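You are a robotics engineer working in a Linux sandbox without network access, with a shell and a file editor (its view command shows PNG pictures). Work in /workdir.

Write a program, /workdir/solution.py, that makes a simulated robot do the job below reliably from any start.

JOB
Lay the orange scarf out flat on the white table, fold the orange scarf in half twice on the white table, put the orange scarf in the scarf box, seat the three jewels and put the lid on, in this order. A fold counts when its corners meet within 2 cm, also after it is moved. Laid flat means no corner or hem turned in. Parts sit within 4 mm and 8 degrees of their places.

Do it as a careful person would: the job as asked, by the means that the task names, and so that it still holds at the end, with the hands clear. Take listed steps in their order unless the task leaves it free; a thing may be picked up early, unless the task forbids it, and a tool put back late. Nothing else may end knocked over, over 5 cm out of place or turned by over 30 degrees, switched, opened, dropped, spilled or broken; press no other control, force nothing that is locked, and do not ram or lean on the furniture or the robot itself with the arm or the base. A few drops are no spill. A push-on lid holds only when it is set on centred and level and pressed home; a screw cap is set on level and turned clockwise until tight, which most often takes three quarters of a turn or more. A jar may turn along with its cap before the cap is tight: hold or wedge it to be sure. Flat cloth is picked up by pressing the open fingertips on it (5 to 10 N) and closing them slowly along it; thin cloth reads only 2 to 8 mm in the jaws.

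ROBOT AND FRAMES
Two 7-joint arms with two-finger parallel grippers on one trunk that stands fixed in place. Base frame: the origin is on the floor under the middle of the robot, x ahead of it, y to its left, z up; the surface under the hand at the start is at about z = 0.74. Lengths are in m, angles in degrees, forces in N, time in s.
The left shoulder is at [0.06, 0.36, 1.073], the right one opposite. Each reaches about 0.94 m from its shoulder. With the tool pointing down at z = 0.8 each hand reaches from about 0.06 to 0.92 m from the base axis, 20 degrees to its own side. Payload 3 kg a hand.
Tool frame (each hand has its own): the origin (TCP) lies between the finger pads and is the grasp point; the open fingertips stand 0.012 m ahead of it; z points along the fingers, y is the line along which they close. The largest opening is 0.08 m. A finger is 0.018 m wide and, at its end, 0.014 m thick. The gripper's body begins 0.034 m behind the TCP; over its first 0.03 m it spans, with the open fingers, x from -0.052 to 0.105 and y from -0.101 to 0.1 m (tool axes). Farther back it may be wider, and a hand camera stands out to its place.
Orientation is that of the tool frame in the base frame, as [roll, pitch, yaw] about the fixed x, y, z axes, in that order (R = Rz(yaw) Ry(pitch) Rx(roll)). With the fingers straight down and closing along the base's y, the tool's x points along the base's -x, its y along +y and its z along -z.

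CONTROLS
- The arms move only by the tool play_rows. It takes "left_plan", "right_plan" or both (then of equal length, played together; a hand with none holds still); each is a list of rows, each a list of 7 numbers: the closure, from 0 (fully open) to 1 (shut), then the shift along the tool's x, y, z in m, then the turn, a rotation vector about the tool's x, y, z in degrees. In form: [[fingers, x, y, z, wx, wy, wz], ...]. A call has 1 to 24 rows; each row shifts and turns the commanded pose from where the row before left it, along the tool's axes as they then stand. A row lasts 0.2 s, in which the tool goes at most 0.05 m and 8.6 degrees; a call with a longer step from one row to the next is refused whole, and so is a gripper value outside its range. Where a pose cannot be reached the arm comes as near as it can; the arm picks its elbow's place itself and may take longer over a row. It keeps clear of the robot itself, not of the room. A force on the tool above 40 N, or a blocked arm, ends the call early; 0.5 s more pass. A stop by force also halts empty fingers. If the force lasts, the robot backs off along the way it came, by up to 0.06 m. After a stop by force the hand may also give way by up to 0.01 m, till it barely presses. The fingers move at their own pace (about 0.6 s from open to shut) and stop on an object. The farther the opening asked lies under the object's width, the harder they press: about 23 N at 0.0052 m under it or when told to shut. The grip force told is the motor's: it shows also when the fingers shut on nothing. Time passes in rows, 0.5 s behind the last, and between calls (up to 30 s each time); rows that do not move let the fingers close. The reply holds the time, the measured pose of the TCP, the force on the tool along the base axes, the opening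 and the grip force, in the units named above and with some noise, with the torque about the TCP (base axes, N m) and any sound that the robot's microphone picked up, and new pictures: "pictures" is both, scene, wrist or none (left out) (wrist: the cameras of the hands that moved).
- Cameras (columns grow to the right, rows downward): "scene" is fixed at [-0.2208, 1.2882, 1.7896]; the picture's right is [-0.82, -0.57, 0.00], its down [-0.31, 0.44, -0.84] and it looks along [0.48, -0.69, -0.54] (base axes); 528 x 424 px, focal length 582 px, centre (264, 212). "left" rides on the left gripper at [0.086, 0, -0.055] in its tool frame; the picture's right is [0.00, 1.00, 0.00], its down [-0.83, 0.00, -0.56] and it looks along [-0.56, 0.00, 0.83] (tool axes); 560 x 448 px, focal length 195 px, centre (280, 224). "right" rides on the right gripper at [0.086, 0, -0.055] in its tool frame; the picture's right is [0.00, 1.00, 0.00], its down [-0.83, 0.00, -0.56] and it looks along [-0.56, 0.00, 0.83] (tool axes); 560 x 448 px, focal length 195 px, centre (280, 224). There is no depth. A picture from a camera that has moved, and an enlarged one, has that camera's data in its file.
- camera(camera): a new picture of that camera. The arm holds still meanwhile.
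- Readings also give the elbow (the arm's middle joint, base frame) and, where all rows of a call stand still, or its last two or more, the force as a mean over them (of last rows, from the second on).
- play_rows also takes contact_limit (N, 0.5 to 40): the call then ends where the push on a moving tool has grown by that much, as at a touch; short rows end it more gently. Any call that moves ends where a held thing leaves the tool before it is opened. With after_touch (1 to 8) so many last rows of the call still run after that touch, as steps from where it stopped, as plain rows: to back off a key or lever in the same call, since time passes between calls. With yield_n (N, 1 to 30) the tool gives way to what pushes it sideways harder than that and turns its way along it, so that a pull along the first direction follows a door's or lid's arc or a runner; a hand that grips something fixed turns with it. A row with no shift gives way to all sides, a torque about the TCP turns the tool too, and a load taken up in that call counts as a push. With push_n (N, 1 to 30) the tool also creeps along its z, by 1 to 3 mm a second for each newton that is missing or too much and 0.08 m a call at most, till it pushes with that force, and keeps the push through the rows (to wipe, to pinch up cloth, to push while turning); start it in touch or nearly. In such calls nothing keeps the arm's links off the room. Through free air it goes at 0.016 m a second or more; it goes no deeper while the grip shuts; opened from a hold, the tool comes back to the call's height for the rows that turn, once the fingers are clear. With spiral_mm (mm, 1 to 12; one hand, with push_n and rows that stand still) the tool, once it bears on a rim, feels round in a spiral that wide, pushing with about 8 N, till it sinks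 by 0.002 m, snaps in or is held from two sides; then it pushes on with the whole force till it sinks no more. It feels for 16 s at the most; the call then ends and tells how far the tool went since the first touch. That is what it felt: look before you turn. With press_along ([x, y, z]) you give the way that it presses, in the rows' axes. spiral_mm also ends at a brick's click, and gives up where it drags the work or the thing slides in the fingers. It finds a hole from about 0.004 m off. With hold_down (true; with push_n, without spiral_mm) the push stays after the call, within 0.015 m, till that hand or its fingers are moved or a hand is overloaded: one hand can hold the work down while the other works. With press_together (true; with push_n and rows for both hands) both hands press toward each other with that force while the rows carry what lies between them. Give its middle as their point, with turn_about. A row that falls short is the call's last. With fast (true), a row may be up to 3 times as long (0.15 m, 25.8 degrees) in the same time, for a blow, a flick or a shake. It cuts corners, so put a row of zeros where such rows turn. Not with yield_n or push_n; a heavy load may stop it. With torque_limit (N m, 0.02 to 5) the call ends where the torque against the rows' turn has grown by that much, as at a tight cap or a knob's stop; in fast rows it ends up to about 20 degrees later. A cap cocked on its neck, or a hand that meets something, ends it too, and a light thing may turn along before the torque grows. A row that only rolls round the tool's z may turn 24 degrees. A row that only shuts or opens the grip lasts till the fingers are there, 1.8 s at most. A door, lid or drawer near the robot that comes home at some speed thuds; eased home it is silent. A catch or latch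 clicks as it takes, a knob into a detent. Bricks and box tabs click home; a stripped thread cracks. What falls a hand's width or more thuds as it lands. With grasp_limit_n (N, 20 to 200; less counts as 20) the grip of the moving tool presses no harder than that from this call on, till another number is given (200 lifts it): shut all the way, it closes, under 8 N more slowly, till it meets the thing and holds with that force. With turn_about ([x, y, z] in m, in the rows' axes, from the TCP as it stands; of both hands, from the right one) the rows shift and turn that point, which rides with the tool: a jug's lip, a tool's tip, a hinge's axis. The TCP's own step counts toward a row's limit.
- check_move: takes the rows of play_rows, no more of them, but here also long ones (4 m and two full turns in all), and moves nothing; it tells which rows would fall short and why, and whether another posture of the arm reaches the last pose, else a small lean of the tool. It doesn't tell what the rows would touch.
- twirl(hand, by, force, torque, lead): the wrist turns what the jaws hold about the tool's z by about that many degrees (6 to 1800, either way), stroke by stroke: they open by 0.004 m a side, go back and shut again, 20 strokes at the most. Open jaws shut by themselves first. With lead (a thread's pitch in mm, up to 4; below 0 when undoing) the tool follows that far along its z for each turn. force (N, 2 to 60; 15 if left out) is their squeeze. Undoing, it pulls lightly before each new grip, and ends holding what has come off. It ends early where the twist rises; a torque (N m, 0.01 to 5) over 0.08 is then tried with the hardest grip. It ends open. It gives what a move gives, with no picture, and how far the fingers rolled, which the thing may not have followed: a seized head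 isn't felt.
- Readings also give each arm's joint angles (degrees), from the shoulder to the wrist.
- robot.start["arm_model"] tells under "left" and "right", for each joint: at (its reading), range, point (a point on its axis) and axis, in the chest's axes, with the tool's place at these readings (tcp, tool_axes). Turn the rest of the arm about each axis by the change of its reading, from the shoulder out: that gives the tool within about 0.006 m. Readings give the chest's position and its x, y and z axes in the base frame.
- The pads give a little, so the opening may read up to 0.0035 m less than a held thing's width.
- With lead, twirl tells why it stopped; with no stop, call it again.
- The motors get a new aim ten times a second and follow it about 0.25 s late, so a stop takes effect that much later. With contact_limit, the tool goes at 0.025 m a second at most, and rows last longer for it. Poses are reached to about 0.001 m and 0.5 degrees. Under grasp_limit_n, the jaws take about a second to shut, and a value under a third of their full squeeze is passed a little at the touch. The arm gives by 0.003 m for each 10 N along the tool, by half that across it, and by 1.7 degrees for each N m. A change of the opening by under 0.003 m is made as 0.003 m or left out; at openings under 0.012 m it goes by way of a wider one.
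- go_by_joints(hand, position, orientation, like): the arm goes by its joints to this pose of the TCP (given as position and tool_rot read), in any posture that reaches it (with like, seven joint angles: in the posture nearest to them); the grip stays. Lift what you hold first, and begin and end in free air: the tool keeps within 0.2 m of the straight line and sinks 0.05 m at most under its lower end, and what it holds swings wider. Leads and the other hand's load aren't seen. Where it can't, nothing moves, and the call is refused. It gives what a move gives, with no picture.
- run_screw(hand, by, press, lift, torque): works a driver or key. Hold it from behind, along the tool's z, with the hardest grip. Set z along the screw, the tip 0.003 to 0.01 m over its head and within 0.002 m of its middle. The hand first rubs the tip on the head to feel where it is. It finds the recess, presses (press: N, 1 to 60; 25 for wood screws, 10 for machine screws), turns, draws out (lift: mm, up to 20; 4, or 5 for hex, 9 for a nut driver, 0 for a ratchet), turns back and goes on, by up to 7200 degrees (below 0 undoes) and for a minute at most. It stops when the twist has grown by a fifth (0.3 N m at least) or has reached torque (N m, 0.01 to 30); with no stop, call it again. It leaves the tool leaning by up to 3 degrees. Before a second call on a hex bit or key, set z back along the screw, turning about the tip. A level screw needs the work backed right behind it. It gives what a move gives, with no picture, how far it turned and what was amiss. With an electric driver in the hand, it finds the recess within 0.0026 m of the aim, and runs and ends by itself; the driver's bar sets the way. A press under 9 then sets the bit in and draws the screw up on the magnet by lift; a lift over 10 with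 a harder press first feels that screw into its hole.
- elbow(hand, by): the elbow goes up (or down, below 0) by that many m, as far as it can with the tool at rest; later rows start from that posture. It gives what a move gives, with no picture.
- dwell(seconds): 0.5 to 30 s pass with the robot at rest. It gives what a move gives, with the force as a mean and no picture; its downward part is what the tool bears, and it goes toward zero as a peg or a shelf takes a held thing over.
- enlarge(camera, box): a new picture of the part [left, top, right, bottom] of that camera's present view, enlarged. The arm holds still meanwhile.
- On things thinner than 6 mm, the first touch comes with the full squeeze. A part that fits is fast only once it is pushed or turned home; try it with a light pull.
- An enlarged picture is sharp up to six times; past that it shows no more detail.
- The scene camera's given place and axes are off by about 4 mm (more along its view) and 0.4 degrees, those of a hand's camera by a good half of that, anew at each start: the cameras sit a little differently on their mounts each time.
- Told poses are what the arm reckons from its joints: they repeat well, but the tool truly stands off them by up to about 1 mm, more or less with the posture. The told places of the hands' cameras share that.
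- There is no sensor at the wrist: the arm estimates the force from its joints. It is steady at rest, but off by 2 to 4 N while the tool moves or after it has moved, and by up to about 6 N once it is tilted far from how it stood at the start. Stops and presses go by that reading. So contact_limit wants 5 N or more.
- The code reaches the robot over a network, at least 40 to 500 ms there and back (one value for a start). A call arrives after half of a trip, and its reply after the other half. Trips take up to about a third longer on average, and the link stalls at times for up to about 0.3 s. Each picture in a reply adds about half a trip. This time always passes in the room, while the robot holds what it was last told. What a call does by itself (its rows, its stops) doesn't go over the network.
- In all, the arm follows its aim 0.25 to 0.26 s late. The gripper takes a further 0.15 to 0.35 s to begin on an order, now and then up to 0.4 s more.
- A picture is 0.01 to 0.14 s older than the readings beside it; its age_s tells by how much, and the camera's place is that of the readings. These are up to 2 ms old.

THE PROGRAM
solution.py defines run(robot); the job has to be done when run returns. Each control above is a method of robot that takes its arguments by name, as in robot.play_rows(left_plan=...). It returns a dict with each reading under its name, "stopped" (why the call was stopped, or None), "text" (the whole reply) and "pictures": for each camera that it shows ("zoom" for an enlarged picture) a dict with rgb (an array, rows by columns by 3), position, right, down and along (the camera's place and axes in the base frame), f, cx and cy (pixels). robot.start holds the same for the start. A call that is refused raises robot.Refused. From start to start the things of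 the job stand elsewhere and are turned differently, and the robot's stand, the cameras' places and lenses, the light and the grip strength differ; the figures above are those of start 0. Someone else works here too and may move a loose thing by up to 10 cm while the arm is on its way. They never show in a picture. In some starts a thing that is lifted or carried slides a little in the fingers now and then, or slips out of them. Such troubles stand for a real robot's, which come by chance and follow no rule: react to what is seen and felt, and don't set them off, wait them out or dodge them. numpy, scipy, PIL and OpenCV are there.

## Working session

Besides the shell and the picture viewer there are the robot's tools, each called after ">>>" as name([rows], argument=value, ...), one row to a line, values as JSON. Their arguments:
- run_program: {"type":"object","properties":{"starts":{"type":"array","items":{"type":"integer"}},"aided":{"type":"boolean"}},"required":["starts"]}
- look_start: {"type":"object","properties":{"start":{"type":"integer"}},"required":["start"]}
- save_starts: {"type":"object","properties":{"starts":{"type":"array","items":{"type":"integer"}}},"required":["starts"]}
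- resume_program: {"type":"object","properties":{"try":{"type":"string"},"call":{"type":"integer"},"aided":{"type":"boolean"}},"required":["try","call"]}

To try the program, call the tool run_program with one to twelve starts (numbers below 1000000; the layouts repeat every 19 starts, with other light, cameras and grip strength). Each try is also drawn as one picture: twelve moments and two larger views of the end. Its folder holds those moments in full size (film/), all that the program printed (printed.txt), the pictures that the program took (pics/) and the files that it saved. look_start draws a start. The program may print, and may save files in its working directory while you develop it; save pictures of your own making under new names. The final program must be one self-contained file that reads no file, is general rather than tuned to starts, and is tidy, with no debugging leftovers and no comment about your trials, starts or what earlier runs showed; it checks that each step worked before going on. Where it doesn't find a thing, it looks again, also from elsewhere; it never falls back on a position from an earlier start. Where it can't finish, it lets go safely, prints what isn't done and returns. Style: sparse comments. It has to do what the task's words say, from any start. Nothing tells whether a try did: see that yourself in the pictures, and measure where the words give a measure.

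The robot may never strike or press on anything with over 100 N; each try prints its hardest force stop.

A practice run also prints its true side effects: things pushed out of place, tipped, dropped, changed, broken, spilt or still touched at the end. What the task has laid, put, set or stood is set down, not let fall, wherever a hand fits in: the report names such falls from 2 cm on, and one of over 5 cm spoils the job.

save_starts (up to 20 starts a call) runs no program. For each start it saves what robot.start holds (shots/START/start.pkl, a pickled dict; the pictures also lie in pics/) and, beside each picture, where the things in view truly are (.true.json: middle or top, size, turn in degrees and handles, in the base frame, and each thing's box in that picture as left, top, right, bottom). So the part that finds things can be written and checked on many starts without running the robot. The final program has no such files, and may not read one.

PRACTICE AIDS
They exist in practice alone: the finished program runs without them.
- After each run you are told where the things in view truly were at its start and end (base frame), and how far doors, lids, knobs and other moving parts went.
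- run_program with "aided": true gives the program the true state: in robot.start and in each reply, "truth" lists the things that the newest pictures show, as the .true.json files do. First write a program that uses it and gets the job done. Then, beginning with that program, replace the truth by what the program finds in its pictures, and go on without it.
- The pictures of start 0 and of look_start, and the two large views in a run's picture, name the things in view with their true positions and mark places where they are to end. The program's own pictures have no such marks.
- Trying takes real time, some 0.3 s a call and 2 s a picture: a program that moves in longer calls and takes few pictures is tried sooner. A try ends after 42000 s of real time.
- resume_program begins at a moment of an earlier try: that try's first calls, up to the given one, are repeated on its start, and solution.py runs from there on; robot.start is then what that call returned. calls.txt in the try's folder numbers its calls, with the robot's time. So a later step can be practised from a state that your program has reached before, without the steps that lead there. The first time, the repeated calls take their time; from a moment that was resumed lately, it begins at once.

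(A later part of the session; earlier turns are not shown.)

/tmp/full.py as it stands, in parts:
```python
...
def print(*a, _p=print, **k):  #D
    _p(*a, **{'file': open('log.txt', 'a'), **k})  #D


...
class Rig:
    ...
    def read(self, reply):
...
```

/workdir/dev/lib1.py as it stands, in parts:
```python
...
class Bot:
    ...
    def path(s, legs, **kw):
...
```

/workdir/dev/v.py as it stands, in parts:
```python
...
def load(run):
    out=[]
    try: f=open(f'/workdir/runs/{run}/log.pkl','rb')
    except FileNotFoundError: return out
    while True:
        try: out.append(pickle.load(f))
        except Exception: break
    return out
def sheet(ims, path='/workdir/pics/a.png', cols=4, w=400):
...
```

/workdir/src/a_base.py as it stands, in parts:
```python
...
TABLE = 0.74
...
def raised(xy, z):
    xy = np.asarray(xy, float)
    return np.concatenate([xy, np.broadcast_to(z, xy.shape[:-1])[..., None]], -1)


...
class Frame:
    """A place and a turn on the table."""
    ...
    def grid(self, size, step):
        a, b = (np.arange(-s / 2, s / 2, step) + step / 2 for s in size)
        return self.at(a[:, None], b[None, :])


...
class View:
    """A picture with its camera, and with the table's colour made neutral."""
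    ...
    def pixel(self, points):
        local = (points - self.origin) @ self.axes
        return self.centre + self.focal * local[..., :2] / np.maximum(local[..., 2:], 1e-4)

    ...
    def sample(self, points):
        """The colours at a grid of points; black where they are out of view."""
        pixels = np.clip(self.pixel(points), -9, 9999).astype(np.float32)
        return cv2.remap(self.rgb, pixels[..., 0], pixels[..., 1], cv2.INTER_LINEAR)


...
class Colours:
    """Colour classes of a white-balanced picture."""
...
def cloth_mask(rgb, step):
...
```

```bash
cd /workdir && cat src/d_scarf.py
```

```text
# ---------------------------------------------------------------- the scarf

class Scarf:
    """Spreads, folds and packs the scarf."""

    INSET = 0.016
    NEAR_LEFT, NEAR_RIGHT, FAR_LEFT, FAR_RIGHT = (-1, 1), (-1, -1), (1, 1), (1, -1)
    SQUARE_ON = {'left': -90, 'right': 90}

    def __init__(self, rig, bench):
        self.rig, self.bench = rig, bench
        self.folds, self.packed, self.picks = 0, False, 0
        self.yaws, self.lane = self.SQUARE_ON, 0.0

    def holds(self, hand):
        return 0.0006 < self.rig.width[hand] < 0.02 and self.rig.gap[hand] < 0.001

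    def outline(self, hand, x, y, z):
        """The points of the table that the scarf covers, seen from above."""
        edge = self.bench.edge
        self.rig.travel(hand, (edge + x, y), z, 0)
        grid = Frame((edge + 0.253, y)).grid((0.5, 0.8), 0.001)
        points = grid[cloth_mask(self.rig.look(hand).sample(raised(grid, TABLE + 0.002)), 0.001)]
        if len(points) < 3000:
            raise Trouble('the scarf is not where it was')
        return points

    def watch(self, y=None):
        y = self.lane if y is None else y
        self.rig.park('right')
        for _ in range(2):
            points = self.outline('left', 0.12, max(y, -0.2), 1.13)
            y, before = points[:, 1].mean(), y
            if abs(y - before) < 0.1:
                break
        sheet = Sheet(points)
        D.cloth('watch', sheet.size, sheet.area, sheet.frame.yaw, np.array(list(sheet.missing.values())), [int(sheet.square_at(k)) for k in sheet.corner])  #D
        return sheet

    def pinch(self, spots, gap=0.044, force=7, shift=(0, 0)):
        """Presses open fingers on the cloth, closes them along it and lifts it a little."""
        rig = self.rig

        def height(hand, gap):
            return TABLE + TIP + 0.001 + (gap / 2 + 0.014) * abs(np.sin(np.radians(spots[hand].get('roll', 0))))

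        rig.play({hand: dict(spot, z=max(0.84, rig.pose[hand][2] - 0.2), gap=gap) for hand, spot in spots.items()},
                 {**{hand: dict(z=height(hand, gap) + 0.015) for hand in spots}, 'step': 0.035},
                 {**{hand: dict(z=height(hand, gap)) for hand in spots}, 'step': 0.006})
        rig.play({**{hand: {} for hand in spots}, 'rows': 5}, push_n=force)
        for _ in range(4):
            rig.gap.update({hand: min(rig.width[hand], gap) for hand in spots})
            left = max(rig.gap[hand] for hand in spots)
            shut = {hand: dict(gap=0, z=rig.pose[hand][2] + height(hand, 0) - height(hand, left),
                               xy=rig.pose[hand][:2] + np.asarray(shift) * left / gap) for hand in spots}
            if not rig.play({**shut, 'rows': max(1, int(left / 0.004))}, push_n=force):
                break
        rig.play({**{hand: dict(z=TABLE + TIP + 0.025) for hand in spots}, 'step': 0.012}, {'rows': 2}, grasp_limit_n=200)
        rig.look(next(iter(spots)), (140, 150, 420, 374)); D.cloth('pinched', {h: rig.width[h] for h in spots})  #D
        return all(self.holds(hand) for hand in spots)

    def seen_near(self, hand, xy, radius=0.07):
        """The points of the table round a place that the scarf covers, as one hand's camera sees them."""
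        view = self.rig.look(hand, around=raised(xy, TABLE), radius=radius)
        grid = Frame(xy).grid((2 * radius, 2 * radius), 0.001)
        return grid[cloth_mask(view.sample(raised(grid, TABLE + 0.002)), 0.001) & (grid[..., 0] > self.bench.edge + 0.003)]

    def seen_corner(self, hand, guess, direction):
        points = self.seen_near(hand, guess)
        if len(points) < 500:
            raise Trouble('a corner of the scarf was not seen')
        return points[np.argmax(points @ direction)]

    def pinch_layers(self, hand, corner, yaw, side, lean=0, inset=0.02):
        """Pinches all the layers at a corner, with the camera beyond it and the scarf to one side of the tool.

        The outer finger runs on the table and pushes the hems up, so the hand is rolled toward it.
        """
        rig = self.rig
        gap, shift = ((0.054, 0), (0.042, 0), (0.044, 0.012))[D.start % 3]
        self.loop = gap - 0.007
        for attempt in range(4):
            rig.play({hand: dict(xy=Frame(corner, yaw).at(inset, side * 0.02), z=0.86, yaw=yaw, lean=lean, roll=0, gap=gap)})
            frame = Frame(corner, yaw)
            local = frame.local(self.seen_near(hand, corner, 0.06)) * (1, side)
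            if len(local) < 500:
                raise Trouble('a corner of the scarf was not seen')
            along = local[np.abs(local[:, 1] - 0.025) < 0.01, 0].min(initial=0.02) + inset
            across = local[np.abs(local[:, 0] - along) < 0.012, 1].min(initial=0.02)
            corner, hem = frame.at(along - inset, side * across), Frame(frame.at(along, side * across), yaw)
            roll, force = ((2.5, 10), (2, 14), (3, 12), (1.5, 16))[attempt]
            D.cloth('layers', corner, roll, force)  #D
            spot = hem.at(0, side * (gap / 2 - 0.007))
            if self.pinch({hand: dict(xy=spot, roll=side * roll)}, gap, force, side * shift * hem.axes[1]):
                rig.play({hand: dict(xy=hem.at(0, side * 0.035), z=0.805, roll=0), 'step': 0.015}, {'rows': 1})
                patch = Frame(hem.at(-0.005, side * 0.006), yaw).grid((0.03, 0.03), 0.001)
                left_behind = Colours(rig.look(hand, around=raised(hem.xy, TABLE), radius=0.05).sample(raised(patch, TABLE))).orange.mean()
                D.cloth('behind', left_behind, rig.width[hand])  #D
                if left_behind < 0.05 and self.holds(hand):
                    return
            rig.play({hand: dict(xy=hem.at(0, side * 0.04), z=0.775, roll=0), 'step': 0.015})
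            self.drop(hand)
        raise Trouble('the layers of the scarf were not pinched')

    def drop(self, *hands, gap=0.056):
        self.rig.play({hand: dict(gap=gap) for hand in hands}, {'rows': 3}, grasp_limit_n=200)
        self.rig.play({hand: dict(z=max(0.86, self.rig.pose[hand][2])) for hand in hands})

    def both(self, width, x, z, step=0.045, lean=0):
        """A leg for the two hands side by side, x ahead of the table's edge."""
        return {'step': step, **{hand: within_reach(hand, (self.bench.edge + x, self.lane + SIDE[hand] * width / 2), z,
                                                    self.yaws[hand], lean) for hand in HANDS}}

    def haul(self, *legs):
        self.rig.play(*legs)
        if not all(self.holds(hand) for hand in HANDS if hand in legs[0]):
            raise Trouble('the scarf slipped from the fingers')

    def pick_up(self, sheet):
        """Lifts the scarf with the left hand by the sharpest tip of its outline."""
        tips = cv2.convexHull(sheet.points.astype(np.float32))[:, 0]
        options = []
        for tip in sorted(tips, key=lambda tip: sharpness(sheet.points, tip, 0.06)):
            along = inward(sheet.points, tip)
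            xy = tip + 0.02 * along
            yaw = nearest(heading(along), -50, 180)
            if (reaches('left', xy) and self.bench.level(xy) == TABLE and self.bench.finger_room(xy, yaw, 0.06, 'scarf') > 0.003
                    and all(span(xy, other['xy']) > 0.04 for other in options)):
                options.append(dict(xy=xy, yaw=yaw))
        if not options:
            raise Trouble('no part of the scarf can be pinched')
        spot = options[self.picks % len(options)]
        D.log('tip', spot['xy'], spot['yaw'])  #D
        if not self.pinch({'left': spot}, 0.06):
            self.picks += 1
            raise Trouble('the scarf was not pinched')
        self.haul({'left': dict(z=0.95), 'step': 0.03}, {'left': dict(xy=(0.53, np.clip(spot['xy'][1], 0, 0.3)), z=1.28)})

    def take_trailing_corner(self):
        """Draws the hanging scarf over the table's edge; the right hand takes the corner that comes last."""
        rig, edge = self.rig, self.bench.edge

        def leg(x, y, z, step, roll=0):
            pose = within_reach('left', (edge + x, self.lane + y), z, -50)
            return {'left': dict(pose, lean=pose['lean'] + roll * 0.75, roll=pose['roll'] - roll * 0.65), 'step': step}

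        def trailing():
            points = self.outline('right', 0.12, self.lane - 0.12, 1.02)
            behind = points[(points - rig.pose['left'][:2]) @ toward(50) < 0]
            if len(behind) < 500:
                raise Trouble('the trailing scarf was not seen')
            tip = behind[np.argmax(span(behind, rig.pose['left']))]
            D.cloth('trail', tip, heading(inward(points, tip)), sharpness(points, tip, 0.05))  #D
            return tip, inward(points, tip)

        self.haul(leg(-0.06, -0.05, 1.26, 0.048), leg(-0.06, -0.15, 1.02, 0.048), leg(0.33, 0.1, 0.94, 0.035),
                  leg(0.36, 0.27, 0.85, 0.035, 18))
        tip, along = trailing()
        for height in (0.95, 1.03):
            if tip[0] < edge + 0.025:
                self.haul(leg(0.4, 0.25, height, 0.035, 18), leg(0.4, 0.3, 0.85, 0.035, 18))
                tip, along = trailing()
        for inset, roll in ((0.02, 1.5), (0.03, 0), (0.016, 3)):
            if self.pinch({'right': dict(xy=tip + inset * along, yaw=max(heading(along) - 90, -75), roll=roll)}):
                return
            self.drop('right')
            tip, along = trailing()
        raise Trouble('the trailing corner was not pinched')

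    def stretch(self, least, most, z):
        """Draws the hands apart till the scarf is taut, and tells how far apart they are then."""
        self.haul(self.both(least, 0.2, z), {'rows': 2})
        self.rig.play(self.both(most, 0.2, z, 0.005), contact_limit=10)
        D.log('taut', least, span(self.rig.pose['left'], self.rig.pose['right']), dict(self.rig.width))  #D
        return span(self.rig.pose['left'], self.rig.pose['right'])

    def lay_triangle(self):
        """Lays the scarf down from its taut diagonal, so that a neighbour of the right hand's corner points outward."""
        rig = self.rig
        self.yaws = {'left': 0, 'right': 0}
        width = self.stretch(min(0.42, span(rig.pose['left'], rig.pose['right'])), 0.48, 1.1) - 0.025
        self.haul(self.both(width, 0.2, 1.1), self.both(width, 0.42, 1.07), self.both(width, 0.35, 0.99, 0.03),
                  self.both(width, 0.12, 0.81, 0.035), self.both(width, 0.035, 0.78, 0.03))
        self.drop('left', gap=0.04)

    def take_apex(self):
        """Pinches the top layer at the triangle's tip with the left hand."""
        rig = self.rig
        for lean, inset in ((12, 0.016), (8, 0.028), (15, 0.022)):
            points = self.outline('left', 0.17, self.lane + 0.1, 1.1)
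            apex = points[np.argmax(points[:, 0])]
            hem = heading(apex - rig.pose['right'][:2])
            D.cloth('apex', apex, hem, span(apex, rig.pose['right']), heading(inward(points, apex)), sharpness(points, apex, 0.05))  #D
            spot = within_reach('left', Frame(apex, hem).at(-inset, self.INSET), TABLE + TIP, hem - 90, lean)
            if self.pinch({'left': spot}) and rig.width['left'] < 0.0025:
                return
            self.drop('left')
        raise Trouble('the second corner was not pinched')

    def open_out(self, sheet):
        """Gets two neighbouring corners of the crumpled scarf into the hands, and tells how far apart they may go."""
        bench = self.bench
        self.pick_up(sheet)
        if len(bench.jewels) < len(POCKETS) or bench.in_the_way():
            self.haul({'left': dict(xy=(0.56, 0.45), z=1.36)})
            bench.clear_with_right()
        self.take_trailing_corner()
        self.lay_triangle()
        self.take_apex()
        self.yaws = {'left': 0, 'right': 45}
        return self.stretch(0.28, 0.35, 1.14) - 0.015

    def take_hem(self, left, right, side):
        """Lifts two corners; the scarf lies beyond them (side 1) or on the robot's side of them (side -1)."""
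        yaw = heading(left - right) - 90
        spots = {hand: dict(xy=Frame(corner, yaw).at(side * self.INSET, -self.INSET * SIDE[hand]),
                            yaw=yaw + self.SQUARE_ON[hand], lean=0, roll=0) for hand, corner in zip(HANDS, (left, right))}
        if not self.pinch(spots):
            self.drop(*HANDS)
            raise Trouble('a corner of the scarf was not pinched')
        self.yaws = self.SQUARE_ON
        self.haul({hand: within_reach(hand, spot['xy'], 0.95, spot['yaw']) for hand, spot in spots.items()})
        return min(span(left, right), SCARF) - 2 * self.INSET


    def spread_over_edge(self, width):
        """Lets the scarf hang before the table and draws it over the edge onto the top."""
        self.haul(self.both(width, 0.15, 1.14), self.both(width, -0.03, 1.12), self.both(width, -0.03, 0.95),
                  self.both(width, 0.17, 0.79, 0.03), self.both(width, 0.36, 0.78, 0.03))
        self.drop(*HANDS)

    def spread_from_afar(self, width):
        """Lets the scarf hang from its near hem and lays it down again toward the robot."""
        self.haul(self.both(width, 0.2, 1.14), self.both(width, 0.47, 1.11), {'rows': 3}, self.both(width, 0.38, 1.04, 0.03),
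                  self.both(width, 0.15, 0.82, 0.03), self.both(width, 0.08, 0.78, 0.025))
        self.drop(*HANDS)

    def lay_flat(self, sheet):
        """Works on the scarf till it lies flat in the work area."""
        for _ in range(6):
            far = [sheet.corner[key] for key in (self.FAR_LEFT, self.FAR_RIGHT)]
            if sheet.is_flat():
                return sheet
            if sheet.has_hem(self.NEAR_LEFT, self.NEAR_RIGHT):
                self.spread_from_afar(self.take_hem(sheet.corner[self.NEAR_LEFT], sheet.corner[self.NEAR_RIGHT], 1))
            elif sheet.has_hem(self.FAR_LEFT, self.FAR_RIGHT) and all(map(reaches, HANDS, far, (0.03, 0.03))):
                self.spread_over_edge(self.take_hem(*far, -1))
            else:
                self.spread_over_edge(self.open_out(sheet))
            sheet = self.watch()
        raise Trouble('the scarf did not come to lie flat')

    def lay_on(self, guesses, width, overhang, pose):
        """Lets the held end down on two lying corners; it comes to lie by the overhang beyond the fingers."""
        rig = self.rig
        across = unit(guesses['left'] - guesses['right'])
        ahead = np.array([-across[1], across[0]])
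        ahead *= np.sign(ahead @ (guesses['left'] - rig.pose['left'][:2]))
        ends = {hand: self.seen_corner(hand, guesses[hand], ahead + SIDE[hand] * across) for hand in HANDS}
        D.cloth('hem', ends['left'], ends['right'], dict(rig.width))  #D
        across = unit(ends['left'] - ends['right'])
        ahead = unit(ahead - across * (ahead @ across))
        spots = {hand: ends['left'] - across * (self.INSET + width * (hand == 'right')) - overhang * ahead for hand in HANDS}
        self.haul(*[{'step': step, **{hand: pose(hand, spots[hand] - short * ahead, z) for hand in HANDS}}
                    for short, z, step in ((0.045, 0.825, 0.025), (0.0, 0.78, 0.015))])
        self.drop(*HANDS)

    def first_fold(self, sheet):
        """Draws the lower half of the hanging scarf onto the table and lays the upper half back over it."""
        width = self.take_hem(sheet.corner[self.NEAR_LEFT], sheet.corner[self.NEAR_RIGHT], 1)
        self.haul(*[self.both(width, *leg) for leg in ((0.1, 1.1), (-0.03, 1.1), (-0.03, 1.0), (0.15, 0.85, 0.03),
                                                       (0.365, 0.81, 0.03), (0.325, 0.845, 0.025), (0.225, 0.865, 0.025))])
        self.lay_on({hand: np.array([self.bench.edge + 0.07, self.rig.pose[hand][1]]) for hand in HANDS}, width, 0.028,
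                    lambda hand, xy, z: within_reach(hand, xy, z, self.SQUARE_ON[hand]))
        sheet = self.watch()
        if not sheet.matches((SCARF / 2, SCARF), 0.016, 0.025):
            raise Trouble('the first fold is not true')
        return sheet

    def second_fold(self, sheet):
        """Takes the right end, both hands leaning apart, and carries it over onto the left end."""
        rig, yaw = self.rig, sheet.frame.yaw

        def apart(hand, xy, z):
            if hand == 'right':
                return within_reach(hand, xy, z, yaw + 180, 12)
            return within_reach(hand, xy, z, yaw, np.interp(xy[1], (-0.08, 0.14), (36, 20)))

        self.pinch_layers('left', sheet.corner[self.NEAR_RIGHT], yaw, 1)
        guess = sheet.corner[self.FAR_RIGHT]
        rig.play({'left': dict(z=0.788, lean=35), 'right': dict(xy=guess + (0.04, -0.03), z=0.9, yaw=180 + yaw, lean=8)})
        self.pinch_layers('right', self.seen_corner('right', guess, (1, -1)), 180 + yaw, -1, 8, 0.014)
        width = sheet.size[0] - 0.036
        for along, z in ((-0.09, 0.83), (-0.02, 0.855), (0.04, 0.855)):
            spots = {hand: sheet.frame.at(-SIDE[hand] * width / 2, along) for hand in HANDS}
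            self.haul({**{hand: apart(hand, spots[hand], z) for hand in HANDS}, 'step': 0.025})
        self.lay_on({'left': sheet.corner[self.NEAR_LEFT], 'right': sheet.corner[self.FAR_LEFT]}, width, self.loop - 0.005, apart)
        for h, k in (('left', self.NEAR_LEFT), ('right', self.FAR_LEFT)): rig.look(h, around=raised(sheet.corner[k], TABLE), radius=0.07)  #D
        D.cloth('fold2')  #D
        sheet = self.watch(sheet.frame.xy[1] + 0.08)
        if not sheet.matches(SCARF / 2, 0.025, 0.035):
            raise Trouble('the second fold is not true')
        return sheet

    def pack(self, sheet):
        rig, box = self.rig, self.bench.box
        inside = Frame(box.at(*INSIDE), box.yaw)
        key, turn, side, hang = ((self.NEAR_LEFT, -90, 1, True), (self.NEAR_LEFT, 0, -1, False),
                                 (self.FAR_RIGHT, -180, -1, True), (self.FAR_LEFT, -90, -1, False))[D.start % 4]
        yaw, out = sheet.frame.yaw + turn, sheet.frame.yaw + heading(key)
        self.pinch_layers('left', sheet.corner[key], yaw, side)
        ways = box.yaw + np.array([45, 135, 225, 315])
        wish = out if hang else (out + heading(inside.xy - sheet.frame.xy)) / 2
        way = nearest(min(ways, key=lambda a: abs(nearest(a, wish) - wish)), out)
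        yaw = np.clip(yaw + way - out, -190, 90)
        at = lambda ahead, z, step=0.02: {'left': within_reach('left', inside.xy + ahead * toward(way), z, yaw), 'step': step}
        if hang:
            self.haul({'left': dict(xy=sheet.frame.xy, z=0.95), 'step': 0.025}, {'left': dict(z=1.04), 'step': 0.025}, at(-0.115, 1.04, 0.03), {'rows': 4}, at(-0.115, 0.97))
        else:
            self.haul({'left': dict(z=0.85), 'step': 0.02}, at(-0.13, 0.86), at(-0.04, 0.84))
        rig.look('left', FULL); D.cloth('over', way, out)  #D
        self.haul(at(0.04, 0.82), at(0.085, 0.78, 0.012))
        rig.look('left', FULL); D.cloth('in')  #D
        self.drop('left', gap=0.045)
        self.bench.measure('left', box, BOX_SIZE, BOX_TOP, nearest(box.yaw, 0, 90))
        D.cloth('packed')  #D

    def fold_and_pack(self):
        bench = self.bench
        bench.clear_with_left()
        self.lane = bench.work.xy[1]
        sheet = self.watch(bench.cloth[:, 1].mean() if len(bench.cloth) else None)
        if not sheet.matches(((SCARF, SCARF), (SCARF / 2, SCARF), (SCARF / 2, SCARF / 2))[self.folds], 0.02, 0.03):
            self.folds = 0
        if self.folds == 0:
            sheet = self.first_fold(self.lay_flat(sheet))
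            self.folds = 1
        if self.folds == 1:
            sheet = self.second_fold(sheet)
            self.folds = 2
        self.pack(sheet)
        self.packed = True
        bench.cloth = bench.cloth[:0]

    def let_go(self):
        """Lowers the scarf onto the work area if a hand has it."""
        rig, bench = self.rig, self.bench
        hands = [hand for hand in HANDS if self.holds(hand) and hand not in bench.held]
        if len(hands) == 2:
            rig.play({hands.pop(): dict(gap=0.03)}, {'rows': 3}, grasp_limit_n=200)
        for hand in hands:
            bench.let_go(OTHER[hand])
            rig.park(OTHER[hand])
            if rig.pose[hand][2] > 0.79 or rig.pose[hand][0] < bench.edge + 0.03:
                x, y = bench.edge + 0.16, bench.work.xy[1]
                yaw = nearest(rig.pose[hand][3], easy_yaw(hand, (x, y)), 180)
                rig.play({hand: within_reach(hand, rig.pose[hand][:2], max(rig.pose[hand][2], 1.2), rig.pose[hand][3])},
                         {hand: within_reach(hand, (x, y - 0.08), 1.24, yaw)},
                         {hand: within_reach(hand, (x, y + 0.08), 0.785, yaw), 'step': 0.03})
            self.drop(hand, gap=0.03)


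def let_go(bench, scarf):
    """Empties both hands as gently as it can."""
    for step in (scarf.let_go, lambda: bench.let_go('left'), lambda: bench.let_go('right'), lambda: bench.rig.park(*HANDS)):
        for _ in range(3):
            try:
                step()
                break
            except Trouble as trouble:
                print(f'While letting go: {trouble}.')


def run(robot):
    rig = Rig(robot)
    bench = Bench(rig)
    scarf = Scarf(rig, bench)
    for _ in range(14):
        try:
            bench.prepare()
            if not scarf.packed:
                scarf.fold_and_pack()
            for name in POCKETS:
                if name not in bench.seated:
                    bench.seat(name)
            bench.close_box()
            break
        except SystemExit: return  #D
        except Trouble as trouble:
            print(f'Trying again: {trouble}.')
            D.trouble(trouble, rig)  #D
            let_go(bench, scarf)
    try:
        rig.park(*HANDS)
    except Trouble as trouble:
        print(f'While taking the hands away: {trouble}.')
    undone = ['folding and packing the scarf'] * (not scarf.packed)
    undone += [f'seating the {name}' for name in POCKETS if name not in bench.seated] + ['putting the lid on'] * (not bench.closed)
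    print(f'Not done: {", ".join(undone)}.' if undone else 'Done.')
_run = run  #D
def run(robot):  #D
    try: _run(robot)  #D
    except SystemExit: pass  #D
    except Exception: import traceback; D.log('CRASH', traceback.format_exc())  #D
```

```bash
cd /workdir && cat src/e_z.py; cat src/e_exp.py
```

```text
def probe(rig, legs):
    rows = {h: [] for h in HANDS}; pose = {h: rig.pose[h].copy() for h in HANDS}
    for leg in legs:
        for h in HANDS:
            new = np.append(pose[h], 0)
            for k, v in leg.get(h, {}).items(): new[slice(2) if k == 'xy' else rig.KEYS.index(k)] = v
            A, B = tool_axes(pose[h]), tool_axes(new)
            rows[h].append([1.0, *map(float, A.T @ (new[:3] - pose[h][:3])), *map(float, Rotation.from_matrix(A.T @ B).as_rotvec(degrees=True))]); pose[h] = new[:6]
    t = rig.robot.check_move(left_plan=rows['left'], right_plan=rows['right'])['text']
    return 'ok' if 'every row is in reach' in t else t[:130].replace('\n', ' ')


def middle_of(sheet, axis, sign, inset):
    """A point halfway along one of the sheet's sides, so far inside it."""
    local = sheet.frame.local(sheet.points)
    out, along = local[:, axis] * sign, local[:, 1 - axis]
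    strip = along[np.abs(out - (out.max() - 0.05)) < 0.015]
    half = (strip.min() + strip.max()) / 2
    depth = sign * (out[np.abs(along - half) < 0.01].max() - inset)
    return sheet.frame.at(*((depth, half) if axis == 0 else (half, depth)))


def centre_fold(self, sheet, gap=0.033):
    rig = self.rig
    middles = {hand: middle_of(sheet, 1, SIDE[hand], 0.014) for hand in HANDS}
    yaw = heading(middles['left'] - middles['right']) - 90
    width = span(*middles.values())
    D.cloth('middles', middles['left'], middles['right'], yaw, width)
    if not self.pinch({hand: dict(xy=middles[hand], yaw=yaw + self.SQUARE_ON[hand], lean=0, roll=0) for hand in HANDS}, gap, 10):
        raise Trouble('not pinched')
    self.yaws = self.SQUARE_ON
    self.haul({**{hand: dict(z=0.96) for hand in HANDS}, 'step': 0.03}, self.both(width, -0.025, 0.97), self.both(width, -0.025, 0.87, 0.035),
              self.both(width, 0.07, 0.80, 0.03), self.both(width, 0.137, 0.78, 0.02))
    self.drop(*HANDS)


def tip_at(xy, z, yaw, lean=0, roll=0):
    pose = np.array([*xy, z, yaw, lean, roll])
    tcp = pose[:3] - TIP * tool_axes(pose)[:, 2]
    return dict(xy=tcp[:2], z=tcp[2], yaw=yaw, lean=lean, roll=roll)


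def edge_fold(self, sheet):
    rig, bench = self.rig, self.bench
    far = middle_of(sheet, 0, 1, 0.02)
    y = middle_of(sheet, 0, -1, 0)[1]
    rig.park('left')
    rig.travel('right', (bench.edge + 0.03, y), 0.9, 90, 0.07)
    view = rig.look('right', FULL); D.cloth('above', far, y)
    for lane in (-0.14, -0.05, 0.07):
        for roll in (90, 80):
            D.log(lane, roll, probe(rig, [{'right': tip_at((bench.edge - 0.04, lane), 0.84, 90, 0, -roll)}, {'right': tip_at((bench.edge - 0.04, lane), 0.72, 90, 0, -roll)}, {'right': tip_at((bench.edge - 0.004, lane), 0.72, 90, 0, -roll)}]))
    y -= 0.007
    for roll in (80, 70, 60):
        if probe(rig, [{'right': tip_at((bench.edge - 0.04, y), 0.84, 90, 0, -roll)}, {'right': tip_at((bench.edge - 0.04, y), 0.72, 90, 0, -roll)}]) == 'ok': break
    D.log('roll', roll)
    n = toward(roll)

    def lower_tip(x, z, gap, step, y=y):
        return {'right': dict(tip_at((bench.edge + x + gap / 2 * n[0], y), TABLE + z + gap / 2 * n[1], 90, 0, -roll), gap=gap), 'step': step}
    rig.play(lower_tip(-0.04, 0.08, 0.004, 0.045, y - 0.22), lower_tip(-0.02, -0.008, 0.004, 0.03, y - 0.22))
    rig.look('right', FULL)
    D.log('touch', rig.play(lower_tip(0.02, -0.008, 0.004, 0.003, y - 0.22), contact_limit=5), rig.pose['right'][:3] + TIP * rig.axes['right'][:, 2], D.last['right_contact_force'])
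    rig.play(lower_tip(-0.045, -0.008, 0.004, 0.03, y - 0.22), grasp_limit_n=200)
    rig.play(lower_tip(-0.045, -0.045, 0.065, 0.045), {'rows': 2}, lower_tip(-0.003, -0.045, 0.065, 0.015))
    rig.look('right', (140, 150, 420, 374)); D.cloth('at edge', rig.pose['right'], rig.joints['right'])
    rig.play(lower_tip(-0.003, -0.025, 0.045, 0.005), lower_tip(-0.009, -0.003, 0.022, 0.005), lower_tip(-0.003, 0.0, 0.014, 0.003), {'rows': 2})
    rig.look('right', (140, 150, 420, 374)); D.cloth('raised', rig.pose['right'])
    rig.play(lower_tip(-0.003, 0.002, 0.0, 0.005), {'rows': 3})
    rig.look('right', (140, 150, 420, 374)); D.cloth('gripped', rig.width['right'])
    rig.play({'right': tip_at((bench.edge + 0.002, y), 0.77, 90, 0, -60), 'step': 0.01})
    rig.look('right', (140, 150, 420, 374)); D.cloth('lifted', rig.width['right'])
    rig.play({'left': dict(xy=far + (0.03, 0.1), z=0.92, yaw=-180, lean=8, roll=0, gap=0.05)})
    spot = within_reach('left', far, 0.754, -180, 6)
    for gap in (0.05, 0.06):
        if self.pinch({'left': spot}, gap): break
        self.drop('left')
    else: raise Trouble('crease not pinched')
    width = far[0] - (bench.edge - 0.004) - 0.003
    x0 = bench.edge + 0.06

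    def pair(x, y, z, step=0.025, roll=32):
        return {'right': tip_at((x, y + 0.012), z - 0.008, 90, 0, -roll), 'left': within_reach('left', (x + width, y), z, -180, 10), 'step': step}
    y = far[1]
    legs = [pair(bench.edge + 0.005, y - 0.005, 0.84, roll=45), pair(x0, y - 0.04, 0.96), pair(x0, y - 0.11, 0.96), pair(x0, y - 0.06, 0.9), pair(x0, y + 0.02, 0.82), pair(x0, y + 0.07, 0.778, 0.02)]
    D.log('path', probe(rig, legs))
    self.haul(*legs[:3])
    rig.look('right', FULL); rig.look('left', FULL); D.cloth('hanging')
    self.haul(*legs[3:])
    rig.look('right', FULL); rig.look('left', FULL); D.cloth('laid')
    rig.play({'left': dict(gap=0.045), 'right': dict(gap=0.03)}, {'rows': 3}, grasp_limit_n=200)
    rig.play({'right': dict(z=0.88, x=x0 - 0.06), 'left': dict(z=0.88)})


def drag_pack(self, sheet):
    rig, box = self.rig, self.bench.box
    inside = Frame(box.at(*INSIDE), box.yaw)
    out = sheet.frame.yaw + 45
    yaw = out - 180
    for inset, gap in ((0.026, 0.06), (0.035, 0.05)):
        if self.pinch({'left': dict(xy=sheet.corner[self.FAR_LEFT] - inset * toward(out), yaw=yaw, lean=0, roll=0)}, gap): break
        self.drop('left')
    else: raise Trouble('corner not pinched')
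    ways = box.yaw + np.array([45, 135, 225, 315])
    wish = heading(inside.xy - rig.pose['left'][:2])
    way = nearest(min(ways, key=lambda a: abs(nearest(a, wish) - wish)), out)
    end = yaw + way - out
    at = lambda ahead, z, step=0.02, yaw=end: {'left': within_reach('left', inside.xy + ahead * toward(way), z, yaw), 'step': step}
    D.log('way', way, out, wish, end)
    self.haul({'left': dict(z=0.81), 'step': 0.015}, at(-0.17, 0.83))
    rig.look('left', FULL); D.cloth('before')
    self.haul(at(-0.04, 0.83))
    rig.look('left', FULL); D.cloth('over')
    self.haul(at(0.05, 0.82), at(0.09, 0.785, 0.012))
    rig.look('left', FULL); D.cloth('in')
    self.drop('left', gap=0.04)
    self.bench.measure('left', box, BOX_SIZE, BOX_TOP, nearest(box.yaw, 0, 90))
    D.cloth('packed')


def experiment(rig, bench, scarf):
    bench.edge = 0.371
    sheet = scarf.watch()
    scarf.lane = 0.07
    centre_fold(scarf, sheet)
    sheet = scarf.watch()
    edge_fold(scarf, sheet)
    sheet = scarf.watch()
    drag_pack(scarf, sheet)


def setup(robot):
    import os
    D.n = int(os.getcwd().split('/')[-1].split('_')[0])
    rig = Rig(robot); bench = Bench(rig); f = f'/workdir/exp/state{D.start}.pkl'
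    if os.path.exists(f):
        st = pickle.load(open(f, 'rb')); rig.mount, rig.white = st.pop('mount'), st.pop('white')
        for k, v in st.items(): setattr(bench, k, Frame(*v) if k in ('table', 'box', 'lid', 'work') else v)
    else:
        bench.prepare()
        pickle.dump(dict(mount=rig.mount, white=rig.white, edge=bench.edge, jewels=bench.jewels, **{k: (getattr(bench, k).xy, getattr(bench, k).yaw) for k in ('table', 'box', 'lid', 'work')}), open(f, 'wb'))
    scarf = Scarf(rig, bench); scarf.lane = bench.work.xy[1]
    return rig, bench, scarf


def run(robot):
    try:
        rig, bench, scarf = setup(robot)
        experiment(rig, bench, scarf)
    except Trouble as t: D.trouble(t, rig)
    except Exception: import traceback; D.log('CRASH', traceback.format_exc())
```

```bash
cd /workdir && cat dev/flat.py; cat dev/v.py; cat dev/mock.py; cat dev/lg.sh; ls runs | tail -20; nproc; free -g
```

```text
# flat.py run [least]: measures of the outlines that lie mostly open
import sys, glob, numpy as np
sys.path[:0]=['/workdir/dev']; from v import load
exec(open('/workdir/src/a_base.py').read())
lo=float(sys.argv[2]) if len(sys.argv)>2 else .85
for d in sorted(glob.glob(f'/workdir/runs/{sys.argv[1]}_start*')):
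    P=load(d.split('/')[-1]); n=0
    for i,p in enumerate(P):
        t=p['truth'].get('orange scarf')
        if p['tag']!='outline' or not t or t['lies_open']<lo or p['hand']!='left': continue
        n+=1
        if n>3: break
        v=View(p['pic'],p['white'],p['mount']); g=Frame(t['centre']).grid((.46,.6),.001); e=p['truth']['white table']['top'][0]-.264; g=g[g[:,0,0]>e+.003]
        s=Sheet(g[cloth_mask(v.sample(raised(g,TABLE+.002)),.001)])
        T=np.array(t['own_corners']); c=[s.corner[k] for k in s.CORNERS]
        f=lambda a:' '.join(f'{x*1000:3.0f}' for x in a)
        print(d.split('start')[-1],i,t['lies_open'],'area %.3f'%(s.area/.35**2),'sides',f(s.sides),'| miss',f(s.missing.values()),'| true off',f([span(T,q).min() for q in c]),'| hem',int(s.has_near_hem()),'edge %.1f'%(1000*table_border(v,Frame((e,v.origin[1])),.5,.03)))
import sys, pickle, glob, numpy as np, cv2
def load(run):
    out=[]
    try: f=open(f'/workdir/runs/{run}/log.pkl','rb')
    except FileNotFoundError: return out
    while True:
        try: out.append(pickle.load(f))
        except Exception: break
    return out
def sheet(ims, path='/workdir/pics/a.png', cols=4, w=400):
    tiles=[]
    for im,txt in ims:
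        im=np.ascontiguousarray(np.clip(im,0,255).astype(np.uint8))
        s=min(w/im.shape[1], w*0.8/im.shape[0]); im=cv2.resize(im,(int(im.shape[1]*s),int(im.shape[0]*s)),interpolation=cv2.INTER_AREA)
        t=np.zeros((int(w*0.8),w,3),np.uint8); t[:im.shape[0],:im.shape[1]]=im
        cv2.putText(t,txt,(3,14),0,0.45,(0,0,0),3); cv2.putText(t,txt,(3,14),0,0.45,(0,255,0),1); tiles.append(t)
    cols=min(cols,len(tiles))
    while len(tiles)%cols: tiles.append(np.zeros_like(tiles[0]))
    cv2.imwrite(path,np.vstack([np.hstack(tiles[i:i+cols]) for i in range(0,len(tiles),cols)])[...,::-1])
if __name__=='__main__':
    # usage: v.py [cols=4] [w=400] run:idx,idx | run:tag | run (list)
    ims=[];kw={}
    for a in sys.argv[1:]:
        if '=' in a: k,v=a.split('='); kw[k]=int(v) if v.isdigit() else v; continue
        run,_,sel=a.partition(':')
        r,s=run.split('_'); P=load(f'{r}_start{s}')
        if not sel: print(run,' '.join(f"{i}:{p['tag']}@{p['t']:.0f}" for i,p in enumerate(P))); continue
        for x in sel.split(','):
            if x.lstrip('-').isdigit(): idx=[int(x)%len(P)]
            elif '..' in x: a0,b0=x.split('..'); idx=range(int(a0),min(int(b0)+1,len(P)))
            else: idx=[i for i,p in enumerate(P) if p['tag']==x]
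            ims+=[(P[i]['pic']['rgb'],f"{s}:{i} {P[i]['tag']} {P[i]['hand'][0]} {P[i]['t']:.0f}") for i in idx]
    if ims: sheet(ims,**kw)
"""Kinematic dry run: catches Python errors, refused rows and poses out of reach."""
import sys, json, glob, numpy as np
sys.path.insert(0,'/workdir')
import solution as S
from scipy.spatial.transform import Rotation as R
class Robot:
    class Refused(Exception): pass
    def __init__(s):
        s.p={'left':np.array([.53,.3,1.03]),'right':np.array([.59,-.27,1.05])}; s.R={h:R.from_euler('xyz',[180,0,180],degrees=True) for h in s.p}
        s.w={h:.08 for h in s.p}; s.t=0; s.thing=.002; s.start=s.reply(); s.worst={}
    def reply(s,stopped=None):
        r={'clock':s.t,'stopped':stopped,'text':''}
        for h in s.p: r.update({h+'_position':s.p[h].copy(),h+'_tool_rot':s.R[h].as_euler('xyz',degrees=True),h+'_grip_width':s.w[h],h+'_joint angles':[-S.SIDE[h]*S.heading(s.p[h][:2]-S.shoulder(h))]*7})
        return r
    def play_rows(s,**k):
        fr=[f for f in __import__('traceback').extract_stack() if 'solution' in f.filename]
        names=[f.name for f in fr if f.name not in('send','play','go','haul','run','<module>')]
        n=max(len(k.get(h+'_plan',[])) for h in s.p); assert 1<=n<=24
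        for i in range(n):
            for h in s.p:
                if h+'_plan' not in k: continue
                row=np.array(k[h+'_plan'][i]); assert np.linalg.norm(row[1:4])<=.05 and np.linalg.norm(row[4:])<=8.6,(names,row)
                s.p[h]=s.p[h]+s.R[h].apply(row[1:4]); s.R[h]=s.R[h]*R.from_rotvec(row[4:],degrees=True)
                s.w[h]=max((1-row[0])*.08, s.thing if row[0]>.99 else 0)
                f=s.R[h].as_matrix()[:,2]; w=s.p[h]-.21*f-np.array([.06,.36*S.SIDE[h],1.073]); L=np.hypot(w@f,np.linalg.norm(np.cross(w,f))-.088)
                if L>.712: s.worst[names[-1]+h[0]]=round(max(L,s.worst.get(names[-1]+h[0],0)),3)
            s.t+=.2
            if k.get('contact_limit') and names[-1]=='lower' and i==n-2: return s.reply('touch')
            if k.get('contact_limit') and names[-1]=='stretch' and i==n-4: return s.reply('touch')
        s.t+=1
        return s.reply()
for k in map(int,sys.argv[1:]):
    T={}
    for f in glob.glob(f'/workdir/shots/{k}/pics/*.true.json'):
        for x in json.load(open(f))['things']: T[x['name']]=x
    ro=Robot(); rig=S.Rig(ro); b=S.Bench(rig); sc=S.Scarf(rig,b); S.D.start=k; F=S.Frame
    c=T['white table']['top']; b.table=F(c); b.edge=c[0]-.264
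    b.box=F(T['scarf box']['centre'],T['scarf box']['yaw']); b.lid=F(T['scarf box lid']['centre'],T['scarf box lid']['yaw'])
    b.jewels={n:np.array(T[m]['centre'][:2]) for n,m in (('ring','scarf ring'),('round brooch',)*2,('square brooch',)*2)}
    b.choose_work_area(); y=b.work.xy[1]; e=b.edge
    rig.look=lambda *a,**k:type('V',(),{'sample':lambda s,p:np.full(p.shape,200.)})(); b.survey=lambda *a:None
    S.fit_cuboid=lambda v,f,*a:f
    def close(hand,name,xy): rig.travel(hand,xy,.87,0); ro.thing=S.WIDTH[name]; return F(xy,10)
    b.close_look=close
    tl=S.Bench.take_lid
    def take_lid(hand): ro.thing=.025; tl(b,hand)
    b.take_lid=take_lid
    rect=lambda x,yy,sx,sy,a=0:F((x,yy),a).grid((sx,sy),.001).reshape(-1,2)
    tri=rect(e-.01,y,.35,.35,45); tri=tri[tri[:,0]>e+.0]
    near=rect(e+.21,y,.35,.35); near=near[(near-(e+.21,y))@(1,-1)<.25]
    far=rect(e+.21,y,.35,.35); far=far[(far-(e+.21,y))@(-1,-1)<.25]
    seq=[rect(.63,y,.13,.27,10),rect(e+.22,y,.4,.1,40),tri,near,far,rect(e+.21,y,.35,.35),rect(e+.12,y,.175,.35),None]
    def outline(hand,x,yy,z):
        rig.travel(hand,(e+x,yy),z,0,gap=.08); ro.thing=.002 if len(seq)>2 else .003
        p=seq.pop(0) if len(seq)>1 else rect(e+.12,sc.lane,.175,.175)
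        return p
    sc.outline=outline; sc.seen_corner=lambda h,g,d:np.array(g); sc.seen_near=lambda h,g,r=0:rect(*g,.06,.06)
    tc=S.Scarf.take_trailing_corner
    def trail(): ro.thing=.002; tc(sc)
    sc.take_trailing_corner=trail
    ph=S.Bench.press_home; b.press_home=lambda *a:ph(b,*a) or True
    try:
        sc.fold_and_pack(); t1=ro.t
        for n in S.POCKETS: b.seat(n)
        b.close_box(); print(k,'ok',round(t1),round(ro.t),ro.worst)
    except S.Trouble as t: print(k,'TROUBLE',t,[f.name for f in __import__('traceback').extract_tb(sys.exc_info()[2])],ro.worst)
#!/bin/bash
# lg.sh run "starts" pattern width
for s in $2; do echo "== $s"; grep -E "${3:-.}" runs/$1_start$s/log.txt | sed 's/\([^0-9]\)0\.\([0-9]\)/\1.\2/g; s/, /,/g; s/^ *//' | cut -c1-${4:-200}; done
023_start10
024_start10
025_start10
026_start38
026_start39
026_start40
026_start41
026_start42
026_start44
026_start45
026_start46
026_start49
026_start51
026_start52
026_start55
027_start10
028_start10
029_start10
030_start10
031_start10
2
               total        used        free      shared  buff/cache   available
Mem:               3           0           3           0           0           3
Swap:              0           0           0
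```

```bash
cd /workdir && cat > dev/m1.py <<'EOF'
import sys, numpy as np
sys.path[:0]=['/workdir/dev']; from v import load, sheet
exec(open('/workdir/src/a_base.py').read())
ims=[]
for a in sys.argv[1:]:
    run,i=a.split(':'); r,s=run.split('_'); p=load(f'{r}_start{s}')[int(i)]
    t=p['truth']['orange scarf']; v=View(p['pic'],p['white'],p['mount']); g=Frame(t['centre']).grid((.5,.6),.001)
    rgb=v.sample(raised(g,TABLE+.002)); m=cloth_mask(rgb,.001); c=Colours(rgb)
    print(p['white'], 'raw', [p['pic']['rgb'][tuple(v.pixel(raised(np.array(t['centre'][:2])+d,TABLE)).astype(int)[::-1])].tolist() for d in ((0,0),(.1,.1),(-.1,.1),(.1,-.1),(-.1,-.1),(0,.25))])
    o=rgb.copy(); o[m]=o[m]*.5+(0,0,120); o2=rgb.copy(); o2[c.orange]=(255,0,0); o2[c.gold]=(0,255,0)
    ims+=[(rgb[::-1,::-1],a),(o[::-1,::-1],'mask'),(o2[::-1,::-1],'cls')]
sheet(ims,cols=3,w=400)
EOF
python3 dev/m1.py 026_45:30 026_45:31
```

```text
[1.         0.9109757  0.81469804] raw [[246, 174, 88], [252, 174, 79], [255, 166, 65], [244, 172, 95], [255, 195, 118], [127, 74, 84]]
[1.         0.9109757  0.81469804] raw [[255, 214, 137], [249, 186, 85], [255, 180, 79], [247, 190, 106], [251, 185, 92], [117, 68, 79]]
```

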